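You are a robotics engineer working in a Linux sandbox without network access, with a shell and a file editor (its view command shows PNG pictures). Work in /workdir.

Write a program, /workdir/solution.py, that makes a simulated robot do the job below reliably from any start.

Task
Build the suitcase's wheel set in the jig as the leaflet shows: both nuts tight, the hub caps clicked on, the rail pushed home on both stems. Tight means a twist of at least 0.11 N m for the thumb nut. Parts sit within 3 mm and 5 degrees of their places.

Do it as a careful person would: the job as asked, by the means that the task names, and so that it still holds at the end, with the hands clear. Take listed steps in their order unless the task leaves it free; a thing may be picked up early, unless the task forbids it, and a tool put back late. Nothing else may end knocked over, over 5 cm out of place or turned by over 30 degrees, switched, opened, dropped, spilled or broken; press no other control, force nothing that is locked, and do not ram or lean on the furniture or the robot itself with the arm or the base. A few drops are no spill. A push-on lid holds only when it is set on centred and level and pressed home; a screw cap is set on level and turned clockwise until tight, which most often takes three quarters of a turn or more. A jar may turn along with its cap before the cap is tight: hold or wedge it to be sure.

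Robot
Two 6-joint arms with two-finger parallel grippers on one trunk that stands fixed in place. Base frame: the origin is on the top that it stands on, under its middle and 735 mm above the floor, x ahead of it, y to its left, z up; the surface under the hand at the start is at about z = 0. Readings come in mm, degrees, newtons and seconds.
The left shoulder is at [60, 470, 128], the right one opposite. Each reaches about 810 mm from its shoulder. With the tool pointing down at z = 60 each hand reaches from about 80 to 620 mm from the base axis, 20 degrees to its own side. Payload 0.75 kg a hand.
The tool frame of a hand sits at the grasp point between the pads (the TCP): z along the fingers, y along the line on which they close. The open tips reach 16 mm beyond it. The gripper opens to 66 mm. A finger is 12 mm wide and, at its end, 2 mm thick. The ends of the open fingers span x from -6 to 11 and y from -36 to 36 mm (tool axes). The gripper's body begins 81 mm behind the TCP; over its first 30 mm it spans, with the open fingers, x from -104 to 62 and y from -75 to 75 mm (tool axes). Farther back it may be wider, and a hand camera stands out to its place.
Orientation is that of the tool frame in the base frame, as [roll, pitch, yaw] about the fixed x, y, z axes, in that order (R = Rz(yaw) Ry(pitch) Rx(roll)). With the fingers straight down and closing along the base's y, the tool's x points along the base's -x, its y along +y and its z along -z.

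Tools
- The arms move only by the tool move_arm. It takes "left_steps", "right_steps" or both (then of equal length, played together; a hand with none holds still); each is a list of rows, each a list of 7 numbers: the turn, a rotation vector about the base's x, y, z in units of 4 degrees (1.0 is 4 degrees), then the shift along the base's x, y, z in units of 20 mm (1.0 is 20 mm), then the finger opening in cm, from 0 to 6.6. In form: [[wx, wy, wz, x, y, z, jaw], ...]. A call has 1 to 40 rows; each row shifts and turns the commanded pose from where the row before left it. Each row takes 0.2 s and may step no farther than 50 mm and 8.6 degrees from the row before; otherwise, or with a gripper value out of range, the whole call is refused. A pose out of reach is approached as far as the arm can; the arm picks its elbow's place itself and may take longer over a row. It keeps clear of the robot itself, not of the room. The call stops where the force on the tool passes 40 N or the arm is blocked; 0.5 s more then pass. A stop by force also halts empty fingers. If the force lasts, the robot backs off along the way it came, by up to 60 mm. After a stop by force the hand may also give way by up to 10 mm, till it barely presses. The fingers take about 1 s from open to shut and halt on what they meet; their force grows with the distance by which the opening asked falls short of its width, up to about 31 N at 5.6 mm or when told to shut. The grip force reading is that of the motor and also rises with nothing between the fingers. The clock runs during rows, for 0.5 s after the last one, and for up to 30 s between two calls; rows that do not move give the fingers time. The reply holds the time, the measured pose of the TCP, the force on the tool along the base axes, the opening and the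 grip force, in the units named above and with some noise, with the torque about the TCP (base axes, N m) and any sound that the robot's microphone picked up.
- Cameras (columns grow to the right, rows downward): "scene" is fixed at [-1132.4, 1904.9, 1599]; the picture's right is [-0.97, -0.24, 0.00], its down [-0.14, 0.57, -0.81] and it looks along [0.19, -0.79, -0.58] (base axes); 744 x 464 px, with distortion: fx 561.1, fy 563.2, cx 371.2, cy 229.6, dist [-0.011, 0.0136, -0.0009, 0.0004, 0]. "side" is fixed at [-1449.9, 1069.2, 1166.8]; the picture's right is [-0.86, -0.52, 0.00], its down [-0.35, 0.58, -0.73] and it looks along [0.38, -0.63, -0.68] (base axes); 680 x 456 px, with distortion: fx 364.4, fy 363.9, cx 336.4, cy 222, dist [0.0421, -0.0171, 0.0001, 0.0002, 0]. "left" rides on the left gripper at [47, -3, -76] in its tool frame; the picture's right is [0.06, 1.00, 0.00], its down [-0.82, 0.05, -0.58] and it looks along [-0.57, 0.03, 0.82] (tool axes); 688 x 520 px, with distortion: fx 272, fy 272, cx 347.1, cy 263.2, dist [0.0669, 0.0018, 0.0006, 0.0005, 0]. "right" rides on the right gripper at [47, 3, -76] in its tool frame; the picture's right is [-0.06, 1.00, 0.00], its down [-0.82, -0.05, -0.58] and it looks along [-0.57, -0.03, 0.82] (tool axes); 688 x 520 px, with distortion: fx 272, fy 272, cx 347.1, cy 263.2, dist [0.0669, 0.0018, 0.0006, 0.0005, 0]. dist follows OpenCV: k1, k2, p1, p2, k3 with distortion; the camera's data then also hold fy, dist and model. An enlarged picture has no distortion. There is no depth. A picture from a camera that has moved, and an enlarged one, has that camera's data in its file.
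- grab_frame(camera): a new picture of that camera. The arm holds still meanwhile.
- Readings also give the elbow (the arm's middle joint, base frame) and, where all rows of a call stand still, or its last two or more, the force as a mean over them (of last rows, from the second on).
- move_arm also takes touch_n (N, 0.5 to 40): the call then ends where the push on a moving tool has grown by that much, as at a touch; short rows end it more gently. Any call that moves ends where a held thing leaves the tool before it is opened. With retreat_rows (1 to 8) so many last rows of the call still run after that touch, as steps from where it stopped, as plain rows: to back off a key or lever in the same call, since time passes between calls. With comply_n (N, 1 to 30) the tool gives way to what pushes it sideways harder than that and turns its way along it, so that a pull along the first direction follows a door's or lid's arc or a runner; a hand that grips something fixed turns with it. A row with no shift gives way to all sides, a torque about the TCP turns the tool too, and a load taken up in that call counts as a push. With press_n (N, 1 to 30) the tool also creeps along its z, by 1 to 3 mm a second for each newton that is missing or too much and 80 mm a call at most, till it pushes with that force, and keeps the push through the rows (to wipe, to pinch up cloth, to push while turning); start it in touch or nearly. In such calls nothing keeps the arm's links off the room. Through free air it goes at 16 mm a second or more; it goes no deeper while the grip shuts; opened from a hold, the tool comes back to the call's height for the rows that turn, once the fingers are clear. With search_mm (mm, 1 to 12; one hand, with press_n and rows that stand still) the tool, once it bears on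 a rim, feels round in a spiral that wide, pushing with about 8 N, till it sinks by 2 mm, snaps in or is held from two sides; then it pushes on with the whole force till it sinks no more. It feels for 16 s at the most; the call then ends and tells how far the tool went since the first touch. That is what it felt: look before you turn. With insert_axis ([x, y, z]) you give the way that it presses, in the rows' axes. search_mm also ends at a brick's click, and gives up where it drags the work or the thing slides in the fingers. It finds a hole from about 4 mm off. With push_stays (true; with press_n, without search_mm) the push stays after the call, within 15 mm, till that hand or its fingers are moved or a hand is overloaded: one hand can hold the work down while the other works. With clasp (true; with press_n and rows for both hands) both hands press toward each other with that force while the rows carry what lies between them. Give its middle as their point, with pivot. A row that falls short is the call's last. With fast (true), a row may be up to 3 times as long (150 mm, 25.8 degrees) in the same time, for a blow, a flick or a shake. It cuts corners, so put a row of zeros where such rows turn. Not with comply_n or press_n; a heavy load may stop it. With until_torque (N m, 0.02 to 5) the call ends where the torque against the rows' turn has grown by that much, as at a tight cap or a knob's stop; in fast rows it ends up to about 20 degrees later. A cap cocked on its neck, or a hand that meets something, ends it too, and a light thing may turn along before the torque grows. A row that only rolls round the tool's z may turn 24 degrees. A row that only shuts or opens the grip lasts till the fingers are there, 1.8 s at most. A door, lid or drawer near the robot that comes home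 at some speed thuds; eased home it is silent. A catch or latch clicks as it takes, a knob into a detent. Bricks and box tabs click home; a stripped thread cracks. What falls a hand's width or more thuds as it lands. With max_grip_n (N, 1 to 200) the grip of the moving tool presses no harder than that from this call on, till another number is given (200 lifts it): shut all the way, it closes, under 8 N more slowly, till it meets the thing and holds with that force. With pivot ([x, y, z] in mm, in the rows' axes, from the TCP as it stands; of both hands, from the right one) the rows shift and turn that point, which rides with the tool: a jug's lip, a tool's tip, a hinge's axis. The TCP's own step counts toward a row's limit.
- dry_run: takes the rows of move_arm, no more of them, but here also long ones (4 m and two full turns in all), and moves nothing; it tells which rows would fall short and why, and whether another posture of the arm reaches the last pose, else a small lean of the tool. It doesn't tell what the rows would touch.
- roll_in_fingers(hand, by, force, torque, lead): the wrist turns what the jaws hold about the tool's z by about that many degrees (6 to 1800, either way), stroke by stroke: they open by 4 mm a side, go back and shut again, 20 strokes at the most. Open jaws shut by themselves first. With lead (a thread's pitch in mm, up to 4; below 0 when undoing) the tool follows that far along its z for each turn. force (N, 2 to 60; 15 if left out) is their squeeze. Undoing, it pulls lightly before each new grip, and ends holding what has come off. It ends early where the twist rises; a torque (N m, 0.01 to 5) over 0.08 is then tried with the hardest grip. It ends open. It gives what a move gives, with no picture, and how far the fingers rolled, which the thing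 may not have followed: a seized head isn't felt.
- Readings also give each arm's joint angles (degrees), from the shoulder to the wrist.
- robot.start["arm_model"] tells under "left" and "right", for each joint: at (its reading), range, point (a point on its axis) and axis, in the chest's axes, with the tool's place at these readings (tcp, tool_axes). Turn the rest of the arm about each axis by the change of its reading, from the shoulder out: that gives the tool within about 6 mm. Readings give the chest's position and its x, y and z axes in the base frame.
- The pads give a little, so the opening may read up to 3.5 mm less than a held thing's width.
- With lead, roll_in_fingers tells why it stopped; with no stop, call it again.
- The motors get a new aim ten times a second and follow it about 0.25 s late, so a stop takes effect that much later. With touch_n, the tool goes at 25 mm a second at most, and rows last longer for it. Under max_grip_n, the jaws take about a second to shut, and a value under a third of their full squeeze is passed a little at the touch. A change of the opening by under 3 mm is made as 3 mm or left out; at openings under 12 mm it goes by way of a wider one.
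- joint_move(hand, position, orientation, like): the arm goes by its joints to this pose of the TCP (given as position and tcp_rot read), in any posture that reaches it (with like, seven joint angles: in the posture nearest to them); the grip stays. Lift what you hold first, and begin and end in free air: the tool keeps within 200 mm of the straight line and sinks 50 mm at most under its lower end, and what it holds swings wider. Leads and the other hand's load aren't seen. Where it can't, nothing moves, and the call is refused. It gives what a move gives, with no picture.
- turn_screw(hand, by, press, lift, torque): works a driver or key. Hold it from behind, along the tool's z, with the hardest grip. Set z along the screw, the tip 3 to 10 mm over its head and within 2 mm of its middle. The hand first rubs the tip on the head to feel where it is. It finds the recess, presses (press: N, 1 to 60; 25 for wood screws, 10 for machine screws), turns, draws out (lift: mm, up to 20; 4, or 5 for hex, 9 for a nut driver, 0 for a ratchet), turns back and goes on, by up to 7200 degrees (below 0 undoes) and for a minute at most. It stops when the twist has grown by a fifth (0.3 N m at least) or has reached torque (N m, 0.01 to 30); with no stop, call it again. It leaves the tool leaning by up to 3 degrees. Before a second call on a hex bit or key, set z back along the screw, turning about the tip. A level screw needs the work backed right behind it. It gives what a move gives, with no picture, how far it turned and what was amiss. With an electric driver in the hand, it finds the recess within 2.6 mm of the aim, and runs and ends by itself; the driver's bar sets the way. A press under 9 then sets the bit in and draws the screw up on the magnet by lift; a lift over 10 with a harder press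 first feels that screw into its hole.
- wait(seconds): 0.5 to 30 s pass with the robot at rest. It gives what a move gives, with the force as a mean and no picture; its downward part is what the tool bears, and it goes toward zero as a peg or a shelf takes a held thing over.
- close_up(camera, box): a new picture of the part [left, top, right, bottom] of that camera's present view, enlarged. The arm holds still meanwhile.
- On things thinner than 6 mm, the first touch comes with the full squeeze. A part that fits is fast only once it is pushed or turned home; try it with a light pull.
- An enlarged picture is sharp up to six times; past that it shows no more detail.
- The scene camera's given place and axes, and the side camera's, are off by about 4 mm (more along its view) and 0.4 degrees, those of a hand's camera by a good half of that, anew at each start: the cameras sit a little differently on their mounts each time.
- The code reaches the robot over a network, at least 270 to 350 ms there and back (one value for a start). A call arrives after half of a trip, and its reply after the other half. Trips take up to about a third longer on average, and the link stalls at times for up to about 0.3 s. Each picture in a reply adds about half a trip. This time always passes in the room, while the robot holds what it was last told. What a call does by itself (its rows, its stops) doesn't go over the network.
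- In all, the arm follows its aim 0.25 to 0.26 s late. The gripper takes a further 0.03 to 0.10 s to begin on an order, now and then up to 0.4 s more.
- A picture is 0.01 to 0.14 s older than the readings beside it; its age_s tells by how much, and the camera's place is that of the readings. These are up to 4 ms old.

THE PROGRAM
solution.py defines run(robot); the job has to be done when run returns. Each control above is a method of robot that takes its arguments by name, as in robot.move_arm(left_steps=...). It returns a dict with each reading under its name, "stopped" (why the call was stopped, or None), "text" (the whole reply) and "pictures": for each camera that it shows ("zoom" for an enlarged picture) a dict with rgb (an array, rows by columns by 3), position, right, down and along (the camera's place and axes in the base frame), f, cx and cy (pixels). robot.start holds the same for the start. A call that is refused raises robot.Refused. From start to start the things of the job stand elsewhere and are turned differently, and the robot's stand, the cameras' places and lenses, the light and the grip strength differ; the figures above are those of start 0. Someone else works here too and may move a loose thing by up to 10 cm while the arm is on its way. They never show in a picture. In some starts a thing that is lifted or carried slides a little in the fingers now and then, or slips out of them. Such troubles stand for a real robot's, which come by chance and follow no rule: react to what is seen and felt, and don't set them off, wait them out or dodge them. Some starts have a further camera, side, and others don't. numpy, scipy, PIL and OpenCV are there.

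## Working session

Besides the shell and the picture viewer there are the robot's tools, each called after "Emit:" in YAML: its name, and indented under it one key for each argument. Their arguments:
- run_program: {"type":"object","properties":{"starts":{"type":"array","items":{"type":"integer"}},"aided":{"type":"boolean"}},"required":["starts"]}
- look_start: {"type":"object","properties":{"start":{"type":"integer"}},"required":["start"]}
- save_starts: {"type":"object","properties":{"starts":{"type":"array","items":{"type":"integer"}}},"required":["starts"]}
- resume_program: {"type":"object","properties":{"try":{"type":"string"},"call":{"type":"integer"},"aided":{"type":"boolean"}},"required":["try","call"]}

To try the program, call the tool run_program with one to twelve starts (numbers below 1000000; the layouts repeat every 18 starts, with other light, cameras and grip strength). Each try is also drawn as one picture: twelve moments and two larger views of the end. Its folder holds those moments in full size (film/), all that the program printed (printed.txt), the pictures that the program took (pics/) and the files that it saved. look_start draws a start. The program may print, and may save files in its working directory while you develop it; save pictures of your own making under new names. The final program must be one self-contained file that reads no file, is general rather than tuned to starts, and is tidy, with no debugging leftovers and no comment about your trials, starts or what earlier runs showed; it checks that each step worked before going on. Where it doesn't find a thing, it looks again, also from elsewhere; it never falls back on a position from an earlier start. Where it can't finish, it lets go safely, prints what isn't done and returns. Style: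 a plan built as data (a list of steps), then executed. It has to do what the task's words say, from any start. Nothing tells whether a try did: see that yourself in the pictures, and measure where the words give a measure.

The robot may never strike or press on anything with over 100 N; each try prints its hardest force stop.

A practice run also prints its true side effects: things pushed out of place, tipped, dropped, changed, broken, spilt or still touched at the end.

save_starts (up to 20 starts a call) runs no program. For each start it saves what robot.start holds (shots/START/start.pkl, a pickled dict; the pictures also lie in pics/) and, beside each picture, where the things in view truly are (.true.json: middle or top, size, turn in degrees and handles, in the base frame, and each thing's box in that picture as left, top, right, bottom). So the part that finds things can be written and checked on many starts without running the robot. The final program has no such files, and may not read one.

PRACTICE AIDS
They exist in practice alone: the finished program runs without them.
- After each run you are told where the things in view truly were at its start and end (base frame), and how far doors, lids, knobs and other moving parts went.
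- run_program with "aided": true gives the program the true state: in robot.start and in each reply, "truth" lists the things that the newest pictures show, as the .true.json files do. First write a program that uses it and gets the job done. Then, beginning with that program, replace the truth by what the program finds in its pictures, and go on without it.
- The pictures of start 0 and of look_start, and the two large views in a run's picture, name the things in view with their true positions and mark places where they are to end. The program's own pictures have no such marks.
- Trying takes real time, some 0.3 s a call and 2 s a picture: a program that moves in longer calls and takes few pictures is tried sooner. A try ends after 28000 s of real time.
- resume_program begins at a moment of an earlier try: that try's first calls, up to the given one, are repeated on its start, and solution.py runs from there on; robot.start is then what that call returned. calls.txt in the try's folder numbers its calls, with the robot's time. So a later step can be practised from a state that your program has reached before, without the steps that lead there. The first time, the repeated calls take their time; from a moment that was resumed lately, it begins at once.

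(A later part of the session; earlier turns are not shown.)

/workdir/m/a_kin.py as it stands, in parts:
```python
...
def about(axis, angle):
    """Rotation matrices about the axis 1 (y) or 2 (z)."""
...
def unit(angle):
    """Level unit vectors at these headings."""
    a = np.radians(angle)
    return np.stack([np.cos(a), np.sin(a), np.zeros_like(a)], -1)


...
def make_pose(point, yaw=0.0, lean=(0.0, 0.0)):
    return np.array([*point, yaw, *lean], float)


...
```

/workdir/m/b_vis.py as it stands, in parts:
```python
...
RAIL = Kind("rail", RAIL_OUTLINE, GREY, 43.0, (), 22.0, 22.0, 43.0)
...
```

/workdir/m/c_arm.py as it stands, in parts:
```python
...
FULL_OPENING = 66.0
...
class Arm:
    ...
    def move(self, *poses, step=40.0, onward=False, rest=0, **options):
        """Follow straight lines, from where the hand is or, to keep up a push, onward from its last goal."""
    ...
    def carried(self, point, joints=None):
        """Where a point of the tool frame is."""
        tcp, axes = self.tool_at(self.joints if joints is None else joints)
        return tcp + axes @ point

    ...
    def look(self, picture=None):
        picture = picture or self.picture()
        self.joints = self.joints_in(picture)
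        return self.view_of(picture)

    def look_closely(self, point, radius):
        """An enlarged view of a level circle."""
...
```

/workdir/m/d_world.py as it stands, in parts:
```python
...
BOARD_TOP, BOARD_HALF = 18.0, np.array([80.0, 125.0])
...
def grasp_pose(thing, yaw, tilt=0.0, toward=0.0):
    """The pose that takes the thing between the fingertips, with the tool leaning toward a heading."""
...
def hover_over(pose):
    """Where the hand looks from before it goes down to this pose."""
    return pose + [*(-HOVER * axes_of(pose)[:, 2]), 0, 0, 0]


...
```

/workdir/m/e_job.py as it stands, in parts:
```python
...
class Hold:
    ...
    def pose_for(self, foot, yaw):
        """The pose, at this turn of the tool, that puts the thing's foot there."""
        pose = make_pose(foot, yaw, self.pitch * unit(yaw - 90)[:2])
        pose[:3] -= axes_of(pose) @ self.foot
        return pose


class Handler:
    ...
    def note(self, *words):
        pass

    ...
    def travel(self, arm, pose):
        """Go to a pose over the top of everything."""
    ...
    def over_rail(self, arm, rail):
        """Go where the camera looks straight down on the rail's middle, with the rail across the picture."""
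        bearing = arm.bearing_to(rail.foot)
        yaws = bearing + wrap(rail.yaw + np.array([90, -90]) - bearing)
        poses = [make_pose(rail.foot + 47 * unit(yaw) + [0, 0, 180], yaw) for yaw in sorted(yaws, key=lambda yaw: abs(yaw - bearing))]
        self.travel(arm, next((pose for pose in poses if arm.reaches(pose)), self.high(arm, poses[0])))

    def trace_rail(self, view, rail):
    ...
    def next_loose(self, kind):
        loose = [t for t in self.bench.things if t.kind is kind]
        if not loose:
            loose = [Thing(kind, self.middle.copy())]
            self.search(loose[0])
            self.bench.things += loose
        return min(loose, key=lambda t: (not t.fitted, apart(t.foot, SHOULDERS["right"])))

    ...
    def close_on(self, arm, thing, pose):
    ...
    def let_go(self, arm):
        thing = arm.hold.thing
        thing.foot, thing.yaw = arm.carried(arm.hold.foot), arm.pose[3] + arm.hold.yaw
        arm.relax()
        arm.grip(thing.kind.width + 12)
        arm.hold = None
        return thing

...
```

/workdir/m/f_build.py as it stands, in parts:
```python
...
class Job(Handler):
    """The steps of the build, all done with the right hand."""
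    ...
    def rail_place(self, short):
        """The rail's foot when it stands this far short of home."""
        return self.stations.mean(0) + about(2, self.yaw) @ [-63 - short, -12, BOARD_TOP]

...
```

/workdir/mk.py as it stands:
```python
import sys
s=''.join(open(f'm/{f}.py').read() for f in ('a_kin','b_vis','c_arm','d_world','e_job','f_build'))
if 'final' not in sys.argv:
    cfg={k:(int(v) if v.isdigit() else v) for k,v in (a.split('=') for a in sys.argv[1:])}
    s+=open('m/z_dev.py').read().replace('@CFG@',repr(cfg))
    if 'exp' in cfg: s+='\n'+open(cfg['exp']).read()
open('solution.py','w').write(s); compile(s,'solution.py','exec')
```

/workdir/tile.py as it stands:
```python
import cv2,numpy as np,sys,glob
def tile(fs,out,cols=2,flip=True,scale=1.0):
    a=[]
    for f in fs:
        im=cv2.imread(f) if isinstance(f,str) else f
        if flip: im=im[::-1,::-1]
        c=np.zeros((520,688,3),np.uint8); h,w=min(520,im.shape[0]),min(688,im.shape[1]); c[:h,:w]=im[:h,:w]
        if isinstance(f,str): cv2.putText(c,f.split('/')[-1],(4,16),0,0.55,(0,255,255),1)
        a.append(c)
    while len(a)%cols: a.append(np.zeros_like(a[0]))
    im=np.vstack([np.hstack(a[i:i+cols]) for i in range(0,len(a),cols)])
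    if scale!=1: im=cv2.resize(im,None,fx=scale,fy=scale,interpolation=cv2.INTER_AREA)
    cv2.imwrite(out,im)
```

View /workdir/v/a.png

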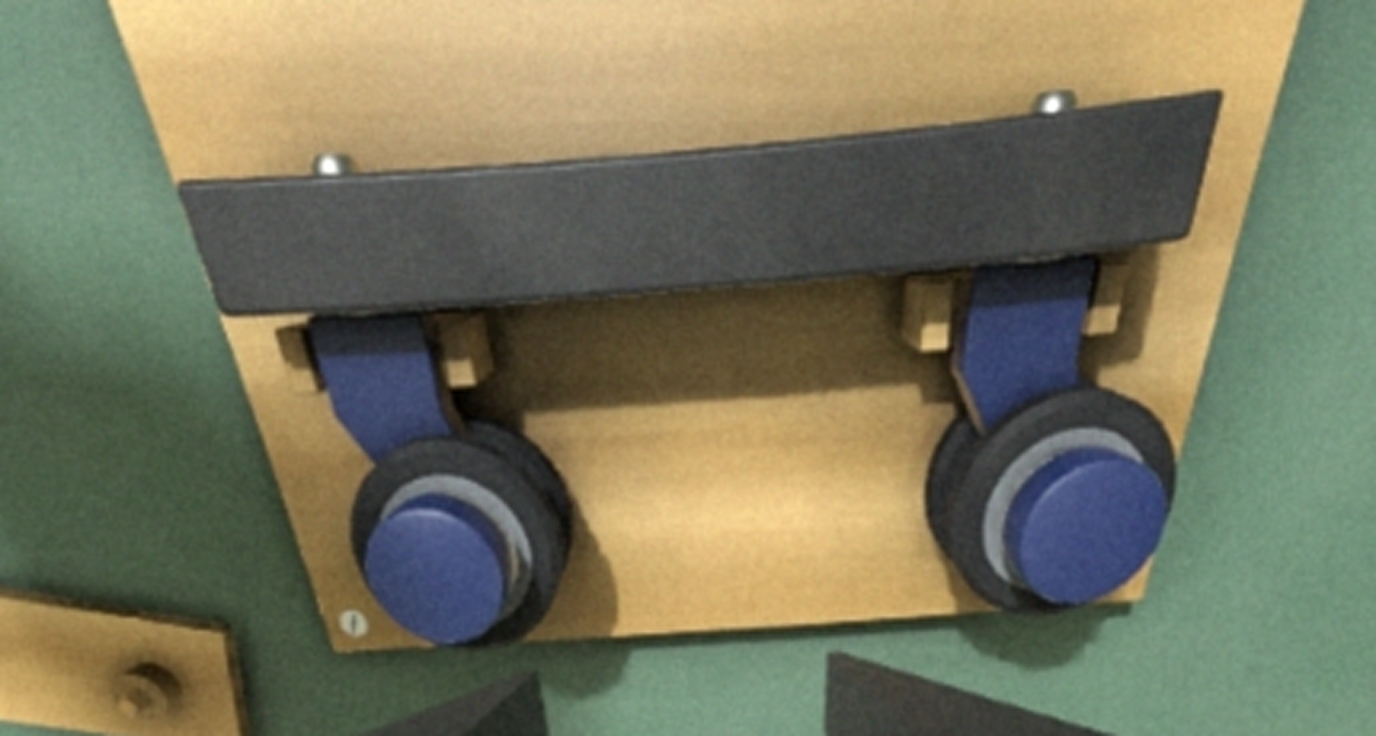

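```bash
cd /workdir; cat > x/e31.py <<'E'
def shots(self, tag):
    arm = self.arm
    arm.opening = FULL_OPENING
    for k in (0, 1):
        p = self.stations[k] + about(2, self.yaw) @ [-51, -12, 46]
        yaw = self.yaw + 90
        self.travel(arm, make_pose(p * [1, 1, 0] + 47 * unit(yaw) + 25 * unit(yaw + 180) + [0, 0, 125], yaw))
        v = arm.look_closely(p, 35)
        cv2.imwrite(f'gap_{tag}{k}.png', np.clip(v.rgb * 1.5, 0, 255).astype(np.uint8)[..., ::-1])
def shove(self, along, shorts):
    arm, rail = self.arm, self.next_loose(RAIL)
    yaw = self.yaw + 90
    pose = grasp_pose(rail, yaw) + [*(along * unit(yaw)), 0, 0, 0]
    self.travel(arm, hover_over(pose))
    self.close_on(arm, rail, pose)
    hold = arm.hold
    for i, short in enumerate(shorts):
        try:
            arm.move(hold.pose_for(self.rail_place(short), yaw), step=2, onward=i > 0, rest=3)
        except Setback as e:
            self.note(e); break
        self.note("push", along, short, arm.carried(hold.foot) - self.rail_place(0), arm.pose[3:], np.array(arm.reply["right_contact_force"]), np.array(arm.reply["right_wrist_torque"]))
    self.let_go(arm)
    rail.foot[2] = BOARD_TOP
    self.over_rail(arm, rail)
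    self.trace_rail(arm.look(), rail)
    self.note("rail off", rail.foot - self.rail_place(0))
def push_rail(self):
    shove(self, 0, (29, 20, 10, 0, -5, -10, -15, -20))
    shots(self, 'a')
    shove(self, 0, (0, 3, 6, 9, 0, -5, -10, -15, -20, -24, -28))
    shove(self, 45, (0, -5, -10, -15, -20, -24, -28))
    shove(self, -45, (0, -5, -10, -15, -20, -24, -28))
    shots(self, 'b')
    shove(self, 0, (0, 3, 6, 9, 12, 15))
PLAN = [(n, push_rail if a is Job.push_rail else a, g) for n, a, g in PLAN]
Job.attempt = lambda s, a, g: a(s, *g)
E
python mk.py resume=runs/030_start0/state22.pkl.gz exp=x/e31.py
```

```text
(no output)
```

Emit:
resume_program:
  try: "030_start0"
  call: 1038
  aided: true

```text
start 0: the program ran to its end; ended at 2153 s after 119 calls; force stops 3, the hardest at 40 N; side effects: none; picture: runs/031_start0/film.png
truly, at the start (base frame, mm): wheel axle middle [218.0, -242.0, 31.0], turned -92.0 degrees; wheel bearing middle [515.0, 189.0, 7.0], turned -99.0 degrees; suitcase wheel middle [609.0, 58.0, 6.0], turned 13.0 degrees; wheel bearing middle [273.0, 148.0, 7.0], turned -6.0 degrees; suitcase wheel middle [147.0, -38.0, 6.0], turned -86.0 degrees; castor leg middle [363.0, 32.0, 7.0], turned -95.0 degrees; wheel washer middle [428.0, -366.0, 20.0], turned -103.0 degrees; wheel axle middle [541.0, -476.0, 31.0], turned 143.0 degrees; wheel bearing middle [455.0, -194.0, 7.0], turned 115.0 degrees; suitcase wheel middle [227.0, 38.0, 6.0], turned 140.0 degrees; suitcase wheel middle [467.0, -89.0, 6.0], turned -60.0 degrees; castor leg middle [127.0, 65.0, 7.0], turned 6.0 degrees; wheel washer middle [414.0, -426.0, 20.0], turned -103.0 degrees; castor rail middle [110.0, -256.0, 22.0], turned 77.0 degrees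; thumb nut middle [302.0, -342.0, 5.0], turned 116.0 degrees; hub cap middle [467.0, -493.0, 6.0], turned 48.0 degrees
truly, at the end (base frame, mm): suitcase wheel middle [376.0, -94.0, 52.0], turned -83.0 degrees; suitcase wheel middle [376.0, -244.0, 26.0], turned -172.0 degrees; castor leg middle [343.0, -100.0, 40.0], turned -91.0 degrees; wheel washer middle [376.0, -94.0, 61.0], turned 16.0 degrees; suitcase wheel middle [376.0, -94.0, 26.0], turned 60.0 degrees; suitcase wheel middle [376.0, -244.0, 52.0], turned -90.0 degrees; castor leg middle [343.0, -250.0, 40.0], turned -91.0 degrees; wheel washer middle [376.0, -244.0, 61.0], turned 171.0 degrees; castor rail middle [299.0, -179.0, 40.0], turned 90.0 degrees; hub cap middle [375.0, -94.0, 71.0], turned 106.0 degrees; hub cap middle [375.0, -244.0, 71.0], turned 0.0 degrees; fan stand middle [330.0, 495.0, 91.0], turned -90.0 degrees; wheel set leaflet middle [619.0, -203.0, 133.0], turned -90.0 degrees; domed guard middle [290.0, 300.0, 24.0], turned -94.0 degrees; washer rest middle [420.0, -396.0, 13.0], turned -103.0 degrees; rotor nut middle [417.0, 380.0, 9.0], turned -90.0 degrees
DONE
```

```bash
cd /workdir; cut -c1-200 runs/031_start0/log.txt | grep -v "^    truth" | cut -c1-200; rm v/a.png; python - <<'E'
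from tile import tile
tile([f'runs/031_start0/gap_{t}{k}.png' for t in 'ab' for k in (0,1)],'v/a.png',2)
E
```

```text
== 22 push the rail home (call 1038, t 0, cpu 1)
1043 at grasp [-0.83 0.41 -0.14 -0.56 0.54 0.47]
1044 gap 21.30 [-1.66 -0.16 -0.89 -0.55 0.35 0.68]
1045 push 0 29 [-27.32 0.85 1.95] [89.82 0.37 -0.1 ] [-5.4 -6.2 -1. ] [ 0.09 0.01 -0.05]
1046 push 0 20 [-20.55 -1.42 0.51] [89.82 0.33 -0.08] [-5.7 -5.5 -0.3] [-0.03 0.02 0. ]
1047 push 0 10 [-9.69 -1.09 0.36] [89.84 0.3 -0.04] [-5.9 -5.6 -2.2] [ 0.11 -0.12 -0.02]
1048 push 0 0 [ 0.06 -0.38 0.28] [89.94 0.46 -0.22] [-7.4 -6.9 -1. ] [ 0.26 -0.1 0.01]
1049 push 0 -5 [ 0.74 -0.79 0.39] [89.78 0.29 0.3 ] [-10.9 -8.8 0.5] [ 0.16 -0.03 -0.06]
1050 push 0 -10 [ 1.82 -1.37 0.71] [89.72 0.04 0.82] [-16.2 -11.5 4.1] [ 0.19 -0.05 -0.06]
1051 push 0 -15 [ 1.73 -1.7 0.97] [89.86 -0.42 1.45] [-22.7 -15.5 6.8] [ 0.17 -0.03 -0.07]
1052 push 0 -20 [ 1.84 -2.01 1. ] [89.89 -0.58 1.98] [-27.7 -17.5 9.3] [ 0.15 -0.09 -0.08]
1058 rail ([ 305.8 -181.76 61. ] 89.26 -0.37 0.74 14.52)
1058 rail ([ 305.8 -181.76 61. ] 89.26 -0.37 0.74 14.52)
1058 rail off [ 1.22 -1.56 0. ]
1075 at grasp [-1.11 -0.79 0.19 -0.12 0.17 0.29]
1076 gap 21.30 [-1.32 -1.27 -0.79 -0.01 0.09 0.4 ]
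1077 push 0 0 [ 0.15 -1.42 0.03] [89.56 -0.27 -0.11] [-0.3 -2.8 6.4] [-0.07 0.28 0.01]
1078 push 0 3 [-0.57 0.03 0.38] [89.45 -0.21 -0.43] [6.1 5.7 2.3] [-0.37 0.17 -0.02]
1079 push 0 6 [-3.54 0.04 0.27] [89.33 -0.15 -0.55] [5.9 5.8 2.1] [-0.12 0.1 -0.02]
1080 push 0 9 [-6.29 0.07 0.31] [89.93 0.1 -0.34] [7.1 6.6 1.6] [-0.36 0.11 0.11]
1081 push 0 0 [ 0.06 -0.57 0.12] [89.86 -0.05 -0.11] [-6. -6.8 -1.7] [ 0.03 -0.1 0.01]
1082 push 0 -5 [ 1.34 -0.9 0.32] [89.69 -0.11 0.41] [-11.3 -7.9 1.1] [ 0.2 -0.09 -0.01]
1083 push 0 -10 [ 1.84 -1.24 0.37] [89.73 -0.46 1.04] [-17.1 -12.9 4.5] [ 0.23 -0.06 -0.04]
1084 push 0 -15 [ 1.86 -1.5 0.62] [89.87 -0.7 1.67] [-22.6 -15.6 6.7] [ 0.11 -0.19 -0.06]
1085 push 0 -20 [ 1.68 -1.97 0.27] [90.1 -0.96 2.29] [-30.1 -20.1 10.4] [ 0.13 -0.15 -0.07]
  #1086 move_arm: stopped in row 3 (right hand): the force on the tool passed its limit at 40 N (the readings are from after the stop); the commanded pose is now the measured one
1086 the right arm stopped short: stopped in row 3 (right hand): the force on the tool passed its limit at 40 N (the readings are from after the stop); the commanded pose is now the measured one
1092 rail ([ 305.88 -181.42 61. ] 89.79 -0.38 0.74 14.49)
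1092 rail ([ 305.88 -181.42 61. ] 89.79 -0.38 0.74 14.49)
1092 rail off [ 1.3 -1.21 0. ]
1100 at grasp [ 0.91 -0.1 -0.26 0.52 -0.03 -0.65]
1101 gap 21.30 [ 0.51 -0.21 -0.65 0.42 -0.14 -0.65]
1102 push 45 0 [-0.81 -0.89 0.46] [89.56 -0.13 0.05] [-5.4 -8. -2.1] [ 0.22 -0.11 -0.02]
1103 push 45 -5 [ 1.2 -0.57 0.74] [89.9 -0.48 0.49] [ -9.6 -10. 0.4] [ 0.26 -0.14 0.07]
1104 push 45 -10 [ 1.53 -0.89 1.08] [89.83 -0.64 1.01] [-15.1 -14.3 2.8] [ 0.26 -0.09 -0.01]
1105 push 45 -15 [ 1.58 -1.17 1.23] [89.87 -0.9 1.64] [-21.4 -17.6 6.5] [ 0.2 -0.12 -0.03]
1106 push 45 -20 [ 1.68 -1.59 1.16] [89.89 -1.17 2.06] [-25.1 -21.5 8.1] [ 0.14 -0.22 -0.06]
  #1107 move_arm: stopped in row 4 (right hand): the force on the tool passed its limit at 40 N (the readings are from after the stop); the commanded pose is now the measured one
1107 the right arm stopped short: stopped in row 4 (right hand): the force on the tool passed its limit at 40 N (the readings are from after the stop); the commanded pose is now the measured one
1113 rail ([ 305.61 -181.09 61. ] 89.61 -0.36 0.74 14.47)
1113 rail ([ 305.61 -181.09 61. ] 89.61 -0.36 0.74 14.47)
1113 rail off [ 1.03 -0.89 0. ]
1119 at grasp [ 0.17 0.16 2.31 0.29 0.36 -0.58]
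1120 gap 21.30 [ 1.16 -0.45 1.72 0.59 0.19 -0.57]
1121 push -45 0 [-0.3 -0.14 0.11] [89.53 -0.03 0.14] [-4.3 -5.7 -0.6] [ 0.19 -0.07 0.01]
1122 push -45 -5 [ 0.8 -0.45 0.29] [89.96 -0.16 0.57] [-10.6 -8.7 1.7] [ 0.32 -0.09 0.1 ]
1123 push -45 -10 [ 1.08 -0.89 -0.13] [90. -0.4 1.29] [-18.6 -13.1 5.5] [ 0.26 -0.06 0.07]
1124 push -45 -15 [ 1.23 -1.18 -0.29] [89.93 -0.66 1.92] [-25.8 -15.5 10. ] [ 0.14 -0.12 0.04]
1125 push -45 -20 [ 0.97 -1.61 -0.57] [90.06 -0.9 2.74] [-32.5 -18.8 11.8] [ 0.09 -0.11 0.04]
  #1126 move_arm: stopped in row 2 (right hand): the force on the tool passed its limit at 40 N (the readings are from after the stop); the commanded pose is now the measured one
1126 the right arm stopped short: stopped in row 2 (right hand): the force on the tool passed its limit at 40 N (the readings are from after the stop); the commanded pose is now the measured one
1132 rail ([ 306.36 -181.53 61. ] 89.68 -0.38 0.75 14.41)
1132 rail ([ 306.36 -181.53 61. ] 89.68 -0.38 0.75 14.42)
1132 rail off [ 1.78 -1.32 0. ]
1144 at grasp [-0.73 0.47 -0.56 0.07 0.48 0.19]
1145 gap 21.30 [-0.84 0.09 -1.14 0.08 0.39 0.29]
1146 push 0 0 [ 1.09 -1.28 -0.05] [89.66 0.26 -0.02] [-2.8 -3.6 7.3] [-0.39 0.24 -0.01]
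1147 push 0 3 [-1.2 -0.07 0.04] [89.45 0.1 -0.23] [6.1 5.7 1.1] [-0.07 0.1 -0.03]
1148 push 0 6 [-4.26 -0.19 0.06] [89.54 0.09 -0.24] [7.4 6.3 0.9] [-0.07 0.14 -0.01]
1149 push 0 9 [-7.44 0.01 0.14] [89.63 0.27 -0.36] [6.8 6.7 1. ] [-0.44 0.12 0. ]
1150 push 0 12 [-10.4 -0.03 -0.06] [89.82 0.36 -0.36] [5.8 5.7 0.9] [-0.27 0.09 0.04]
1151 push 0 15 [-13.07 -0.15 0.05] [89.91 0.35 -0.37] [5.7 6.7 0.9] [-0.21 0.12 0.02]
1157 rail ([ 291.7 -180.45 61. ] 89.91 -0.37 0.90 14.43)
1157 rail ([ 291.7 -180.45 61. ] 89.91 -0.37 0.90 14.43)
1157 rail off [-12.88 -0.25 0. ]
DONE
```

View /workdir/v/a.png

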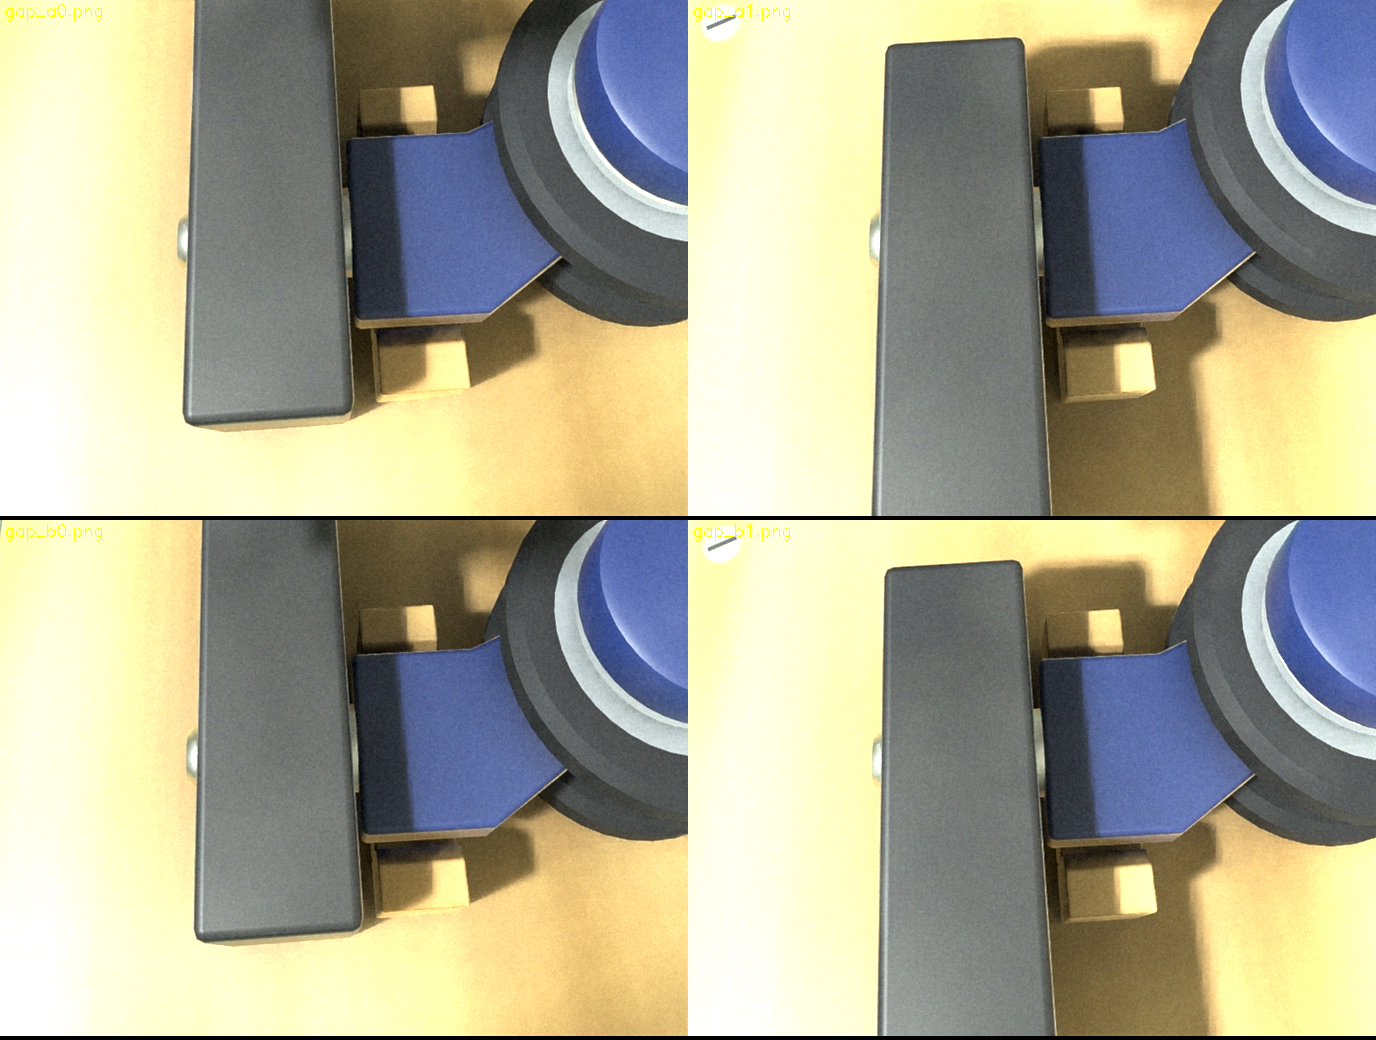

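```bash
cd /workdir; for d in runs/0*; do echo $d $(stat -c %y $d/solution.py | cut -c12-19) $(ls -tr $d/pics | head -1 | xargs -I{} stat -c %y $d/pics/{} | cut -c12-19) $(stat -c %y $d/calls.txt | cut -c12-19) $(tail -1 $d/calls.txt) $(ls $d/pics | wc -l); done; nproc; du -sh runs; df -h /workdir | tail -1
```

```text
runs/002_start1 00:00:00 8
runs/003_start0 14:35:02 00:00:00 00:00:00 8 8.2 s grab_frame 18
runs/004_start0 14:35:54 00:00:00 00:00:00 10 6.9 s close_up 26
runs/005_start0 14:36:42 00:00:00 00:00:00 50 65.8 s move_arm 52
runs/006_start0 14:39:06 00:00:00 00:00:00 78 90.7 s move_arm 8
runs/007_start0 14:41:43 00:00:00 00:00:00 110 185.3 s grab_frame 106
runs/007_start1 14:41:43 00:00:00 00:00:00 110 184.5 s grab_frame 106
runs/007_start9 14:41:43 00:00:00 00:00:00 110 182.1 s grab_frame 106
runs/008_start0 14:50:55 00:00:00 00:00:00 77 156.4 s move_arm 8
runs/008_start9 14:50:56 00:00:00 00:00:00 77 154.0 s move_arm 8
runs/009_start0 15:03:33 00:00:00 00:00:00 91 149.8 s move_arm 8
runs/010_start0 17:35:33 00:00:00 00:00:00 147 217.9 s move_arm 72
runs/010_start105 17:36:02 00:00:00 00:00:00 147 232.3 s move_arm 72
runs/010_start21 17:35:34 00:00:00 00:00:00 147 222.5 s move_arm 72
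runs/010_start42 17:36:02 00:00:00 00:00:00 147 217.2 s move_arm 72
runs/010_start64 17:35:31 00:00:00 00:00:00 147 219.7 s move_arm 72
runs/010_start85 17:35:33 00:00:00 00:00:00 147 221.8 s move_arm 72
runs/011_start0 17:45:39 00:00:00 00:00:00 118 127.0 s move_arm 8
runs/012_start1 17:47:34 00:00:00 00:00:00 111 166.6 s move_arm 8
runs/013_start0 18:19:13 00:00:00 00:00:00 271 447.1 s move_arm 130
runs/014_start0 18:40:15 00:00:00 00:00:00 105 219.9 s close_up 86
runs/015_start0 18:44:23 00:00:00 00:00:00 246 468.5 s move_arm 28
runs/016_start0 21:29:17 00:00:00 83 177.2 s move_arm 0
runs/017_start0 21:31:10 00:00:00 00:00:00 99 206.5 s close_up 12
runs/018_start0 21:33:27 00:00:00 00:00:00 403 657.8 s move_arm 94
runs/019_start0 21:53:21 00:00:00 00:00:00 152 303.6 s move_arm 100
runs/020_start0 22:05:27 00:00:00 00:00:00 184 361.4 s close_up 22
runs/021_start0 22:10:32 00:00:00 145 288.1 s wait 0
runs/022_start0 22:11:38 00:00:00 00:00:00 158 307.8 s grab_frame 4
runs/023_start0 22:13:55 00:00:00 00:00:00 981 1260.8 s move_arm 156
runs/024_start0 22:40:43 00:00:00 00:00:00 809 1488.4 s grab_frame 254
runs/025_start0 22:54:53 00:00:00 00:00:00 726 1212.5 s close_up 22
runs/026_start0 23:05:52 00:00:00 00:00:00 877 1829.1 s close_up 56
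runs/027_start0 23:19:22 00:00:00 00:00:00 927 1608.0 s close_up 28
runs/028_start0 23:34:28 00:00:00 00:00:00 1728 3452.0 s grab_frame 578
runs/029_start0 00:02:43 00:00:00 00:00:00 818 1441.8 s move_arm 6
runs/030_start0 00:09:47 00:00:00 00:00:00 1067 1986.0 s grab_frame 54
runs/031_start0 00:28:20 00:00:00 00:00:00 1157 2152.2 s grab_frame 18
2
1.3G	runs
/dev/vda        252G  2.8G   79G   4% /stat: cannot statx 'runs/002_start1/solution.py': No such file or directory
stat: cannot statx 'runs/002_start1/calls.txt': No such file or directory
tail: cannot open 'runs/002_start1/calls.txt' for reading: No such file or directory
ls: cannot access 'runs/016_start0/pics': No such file or directory
ls: cannot access 'runs/016_start0/pics': No such file or directory
ls: cannot access 'runs/021_start0/pics': No such file or directory
ls: cannot access 'runs/021_start0/pics': No such file or directory
```

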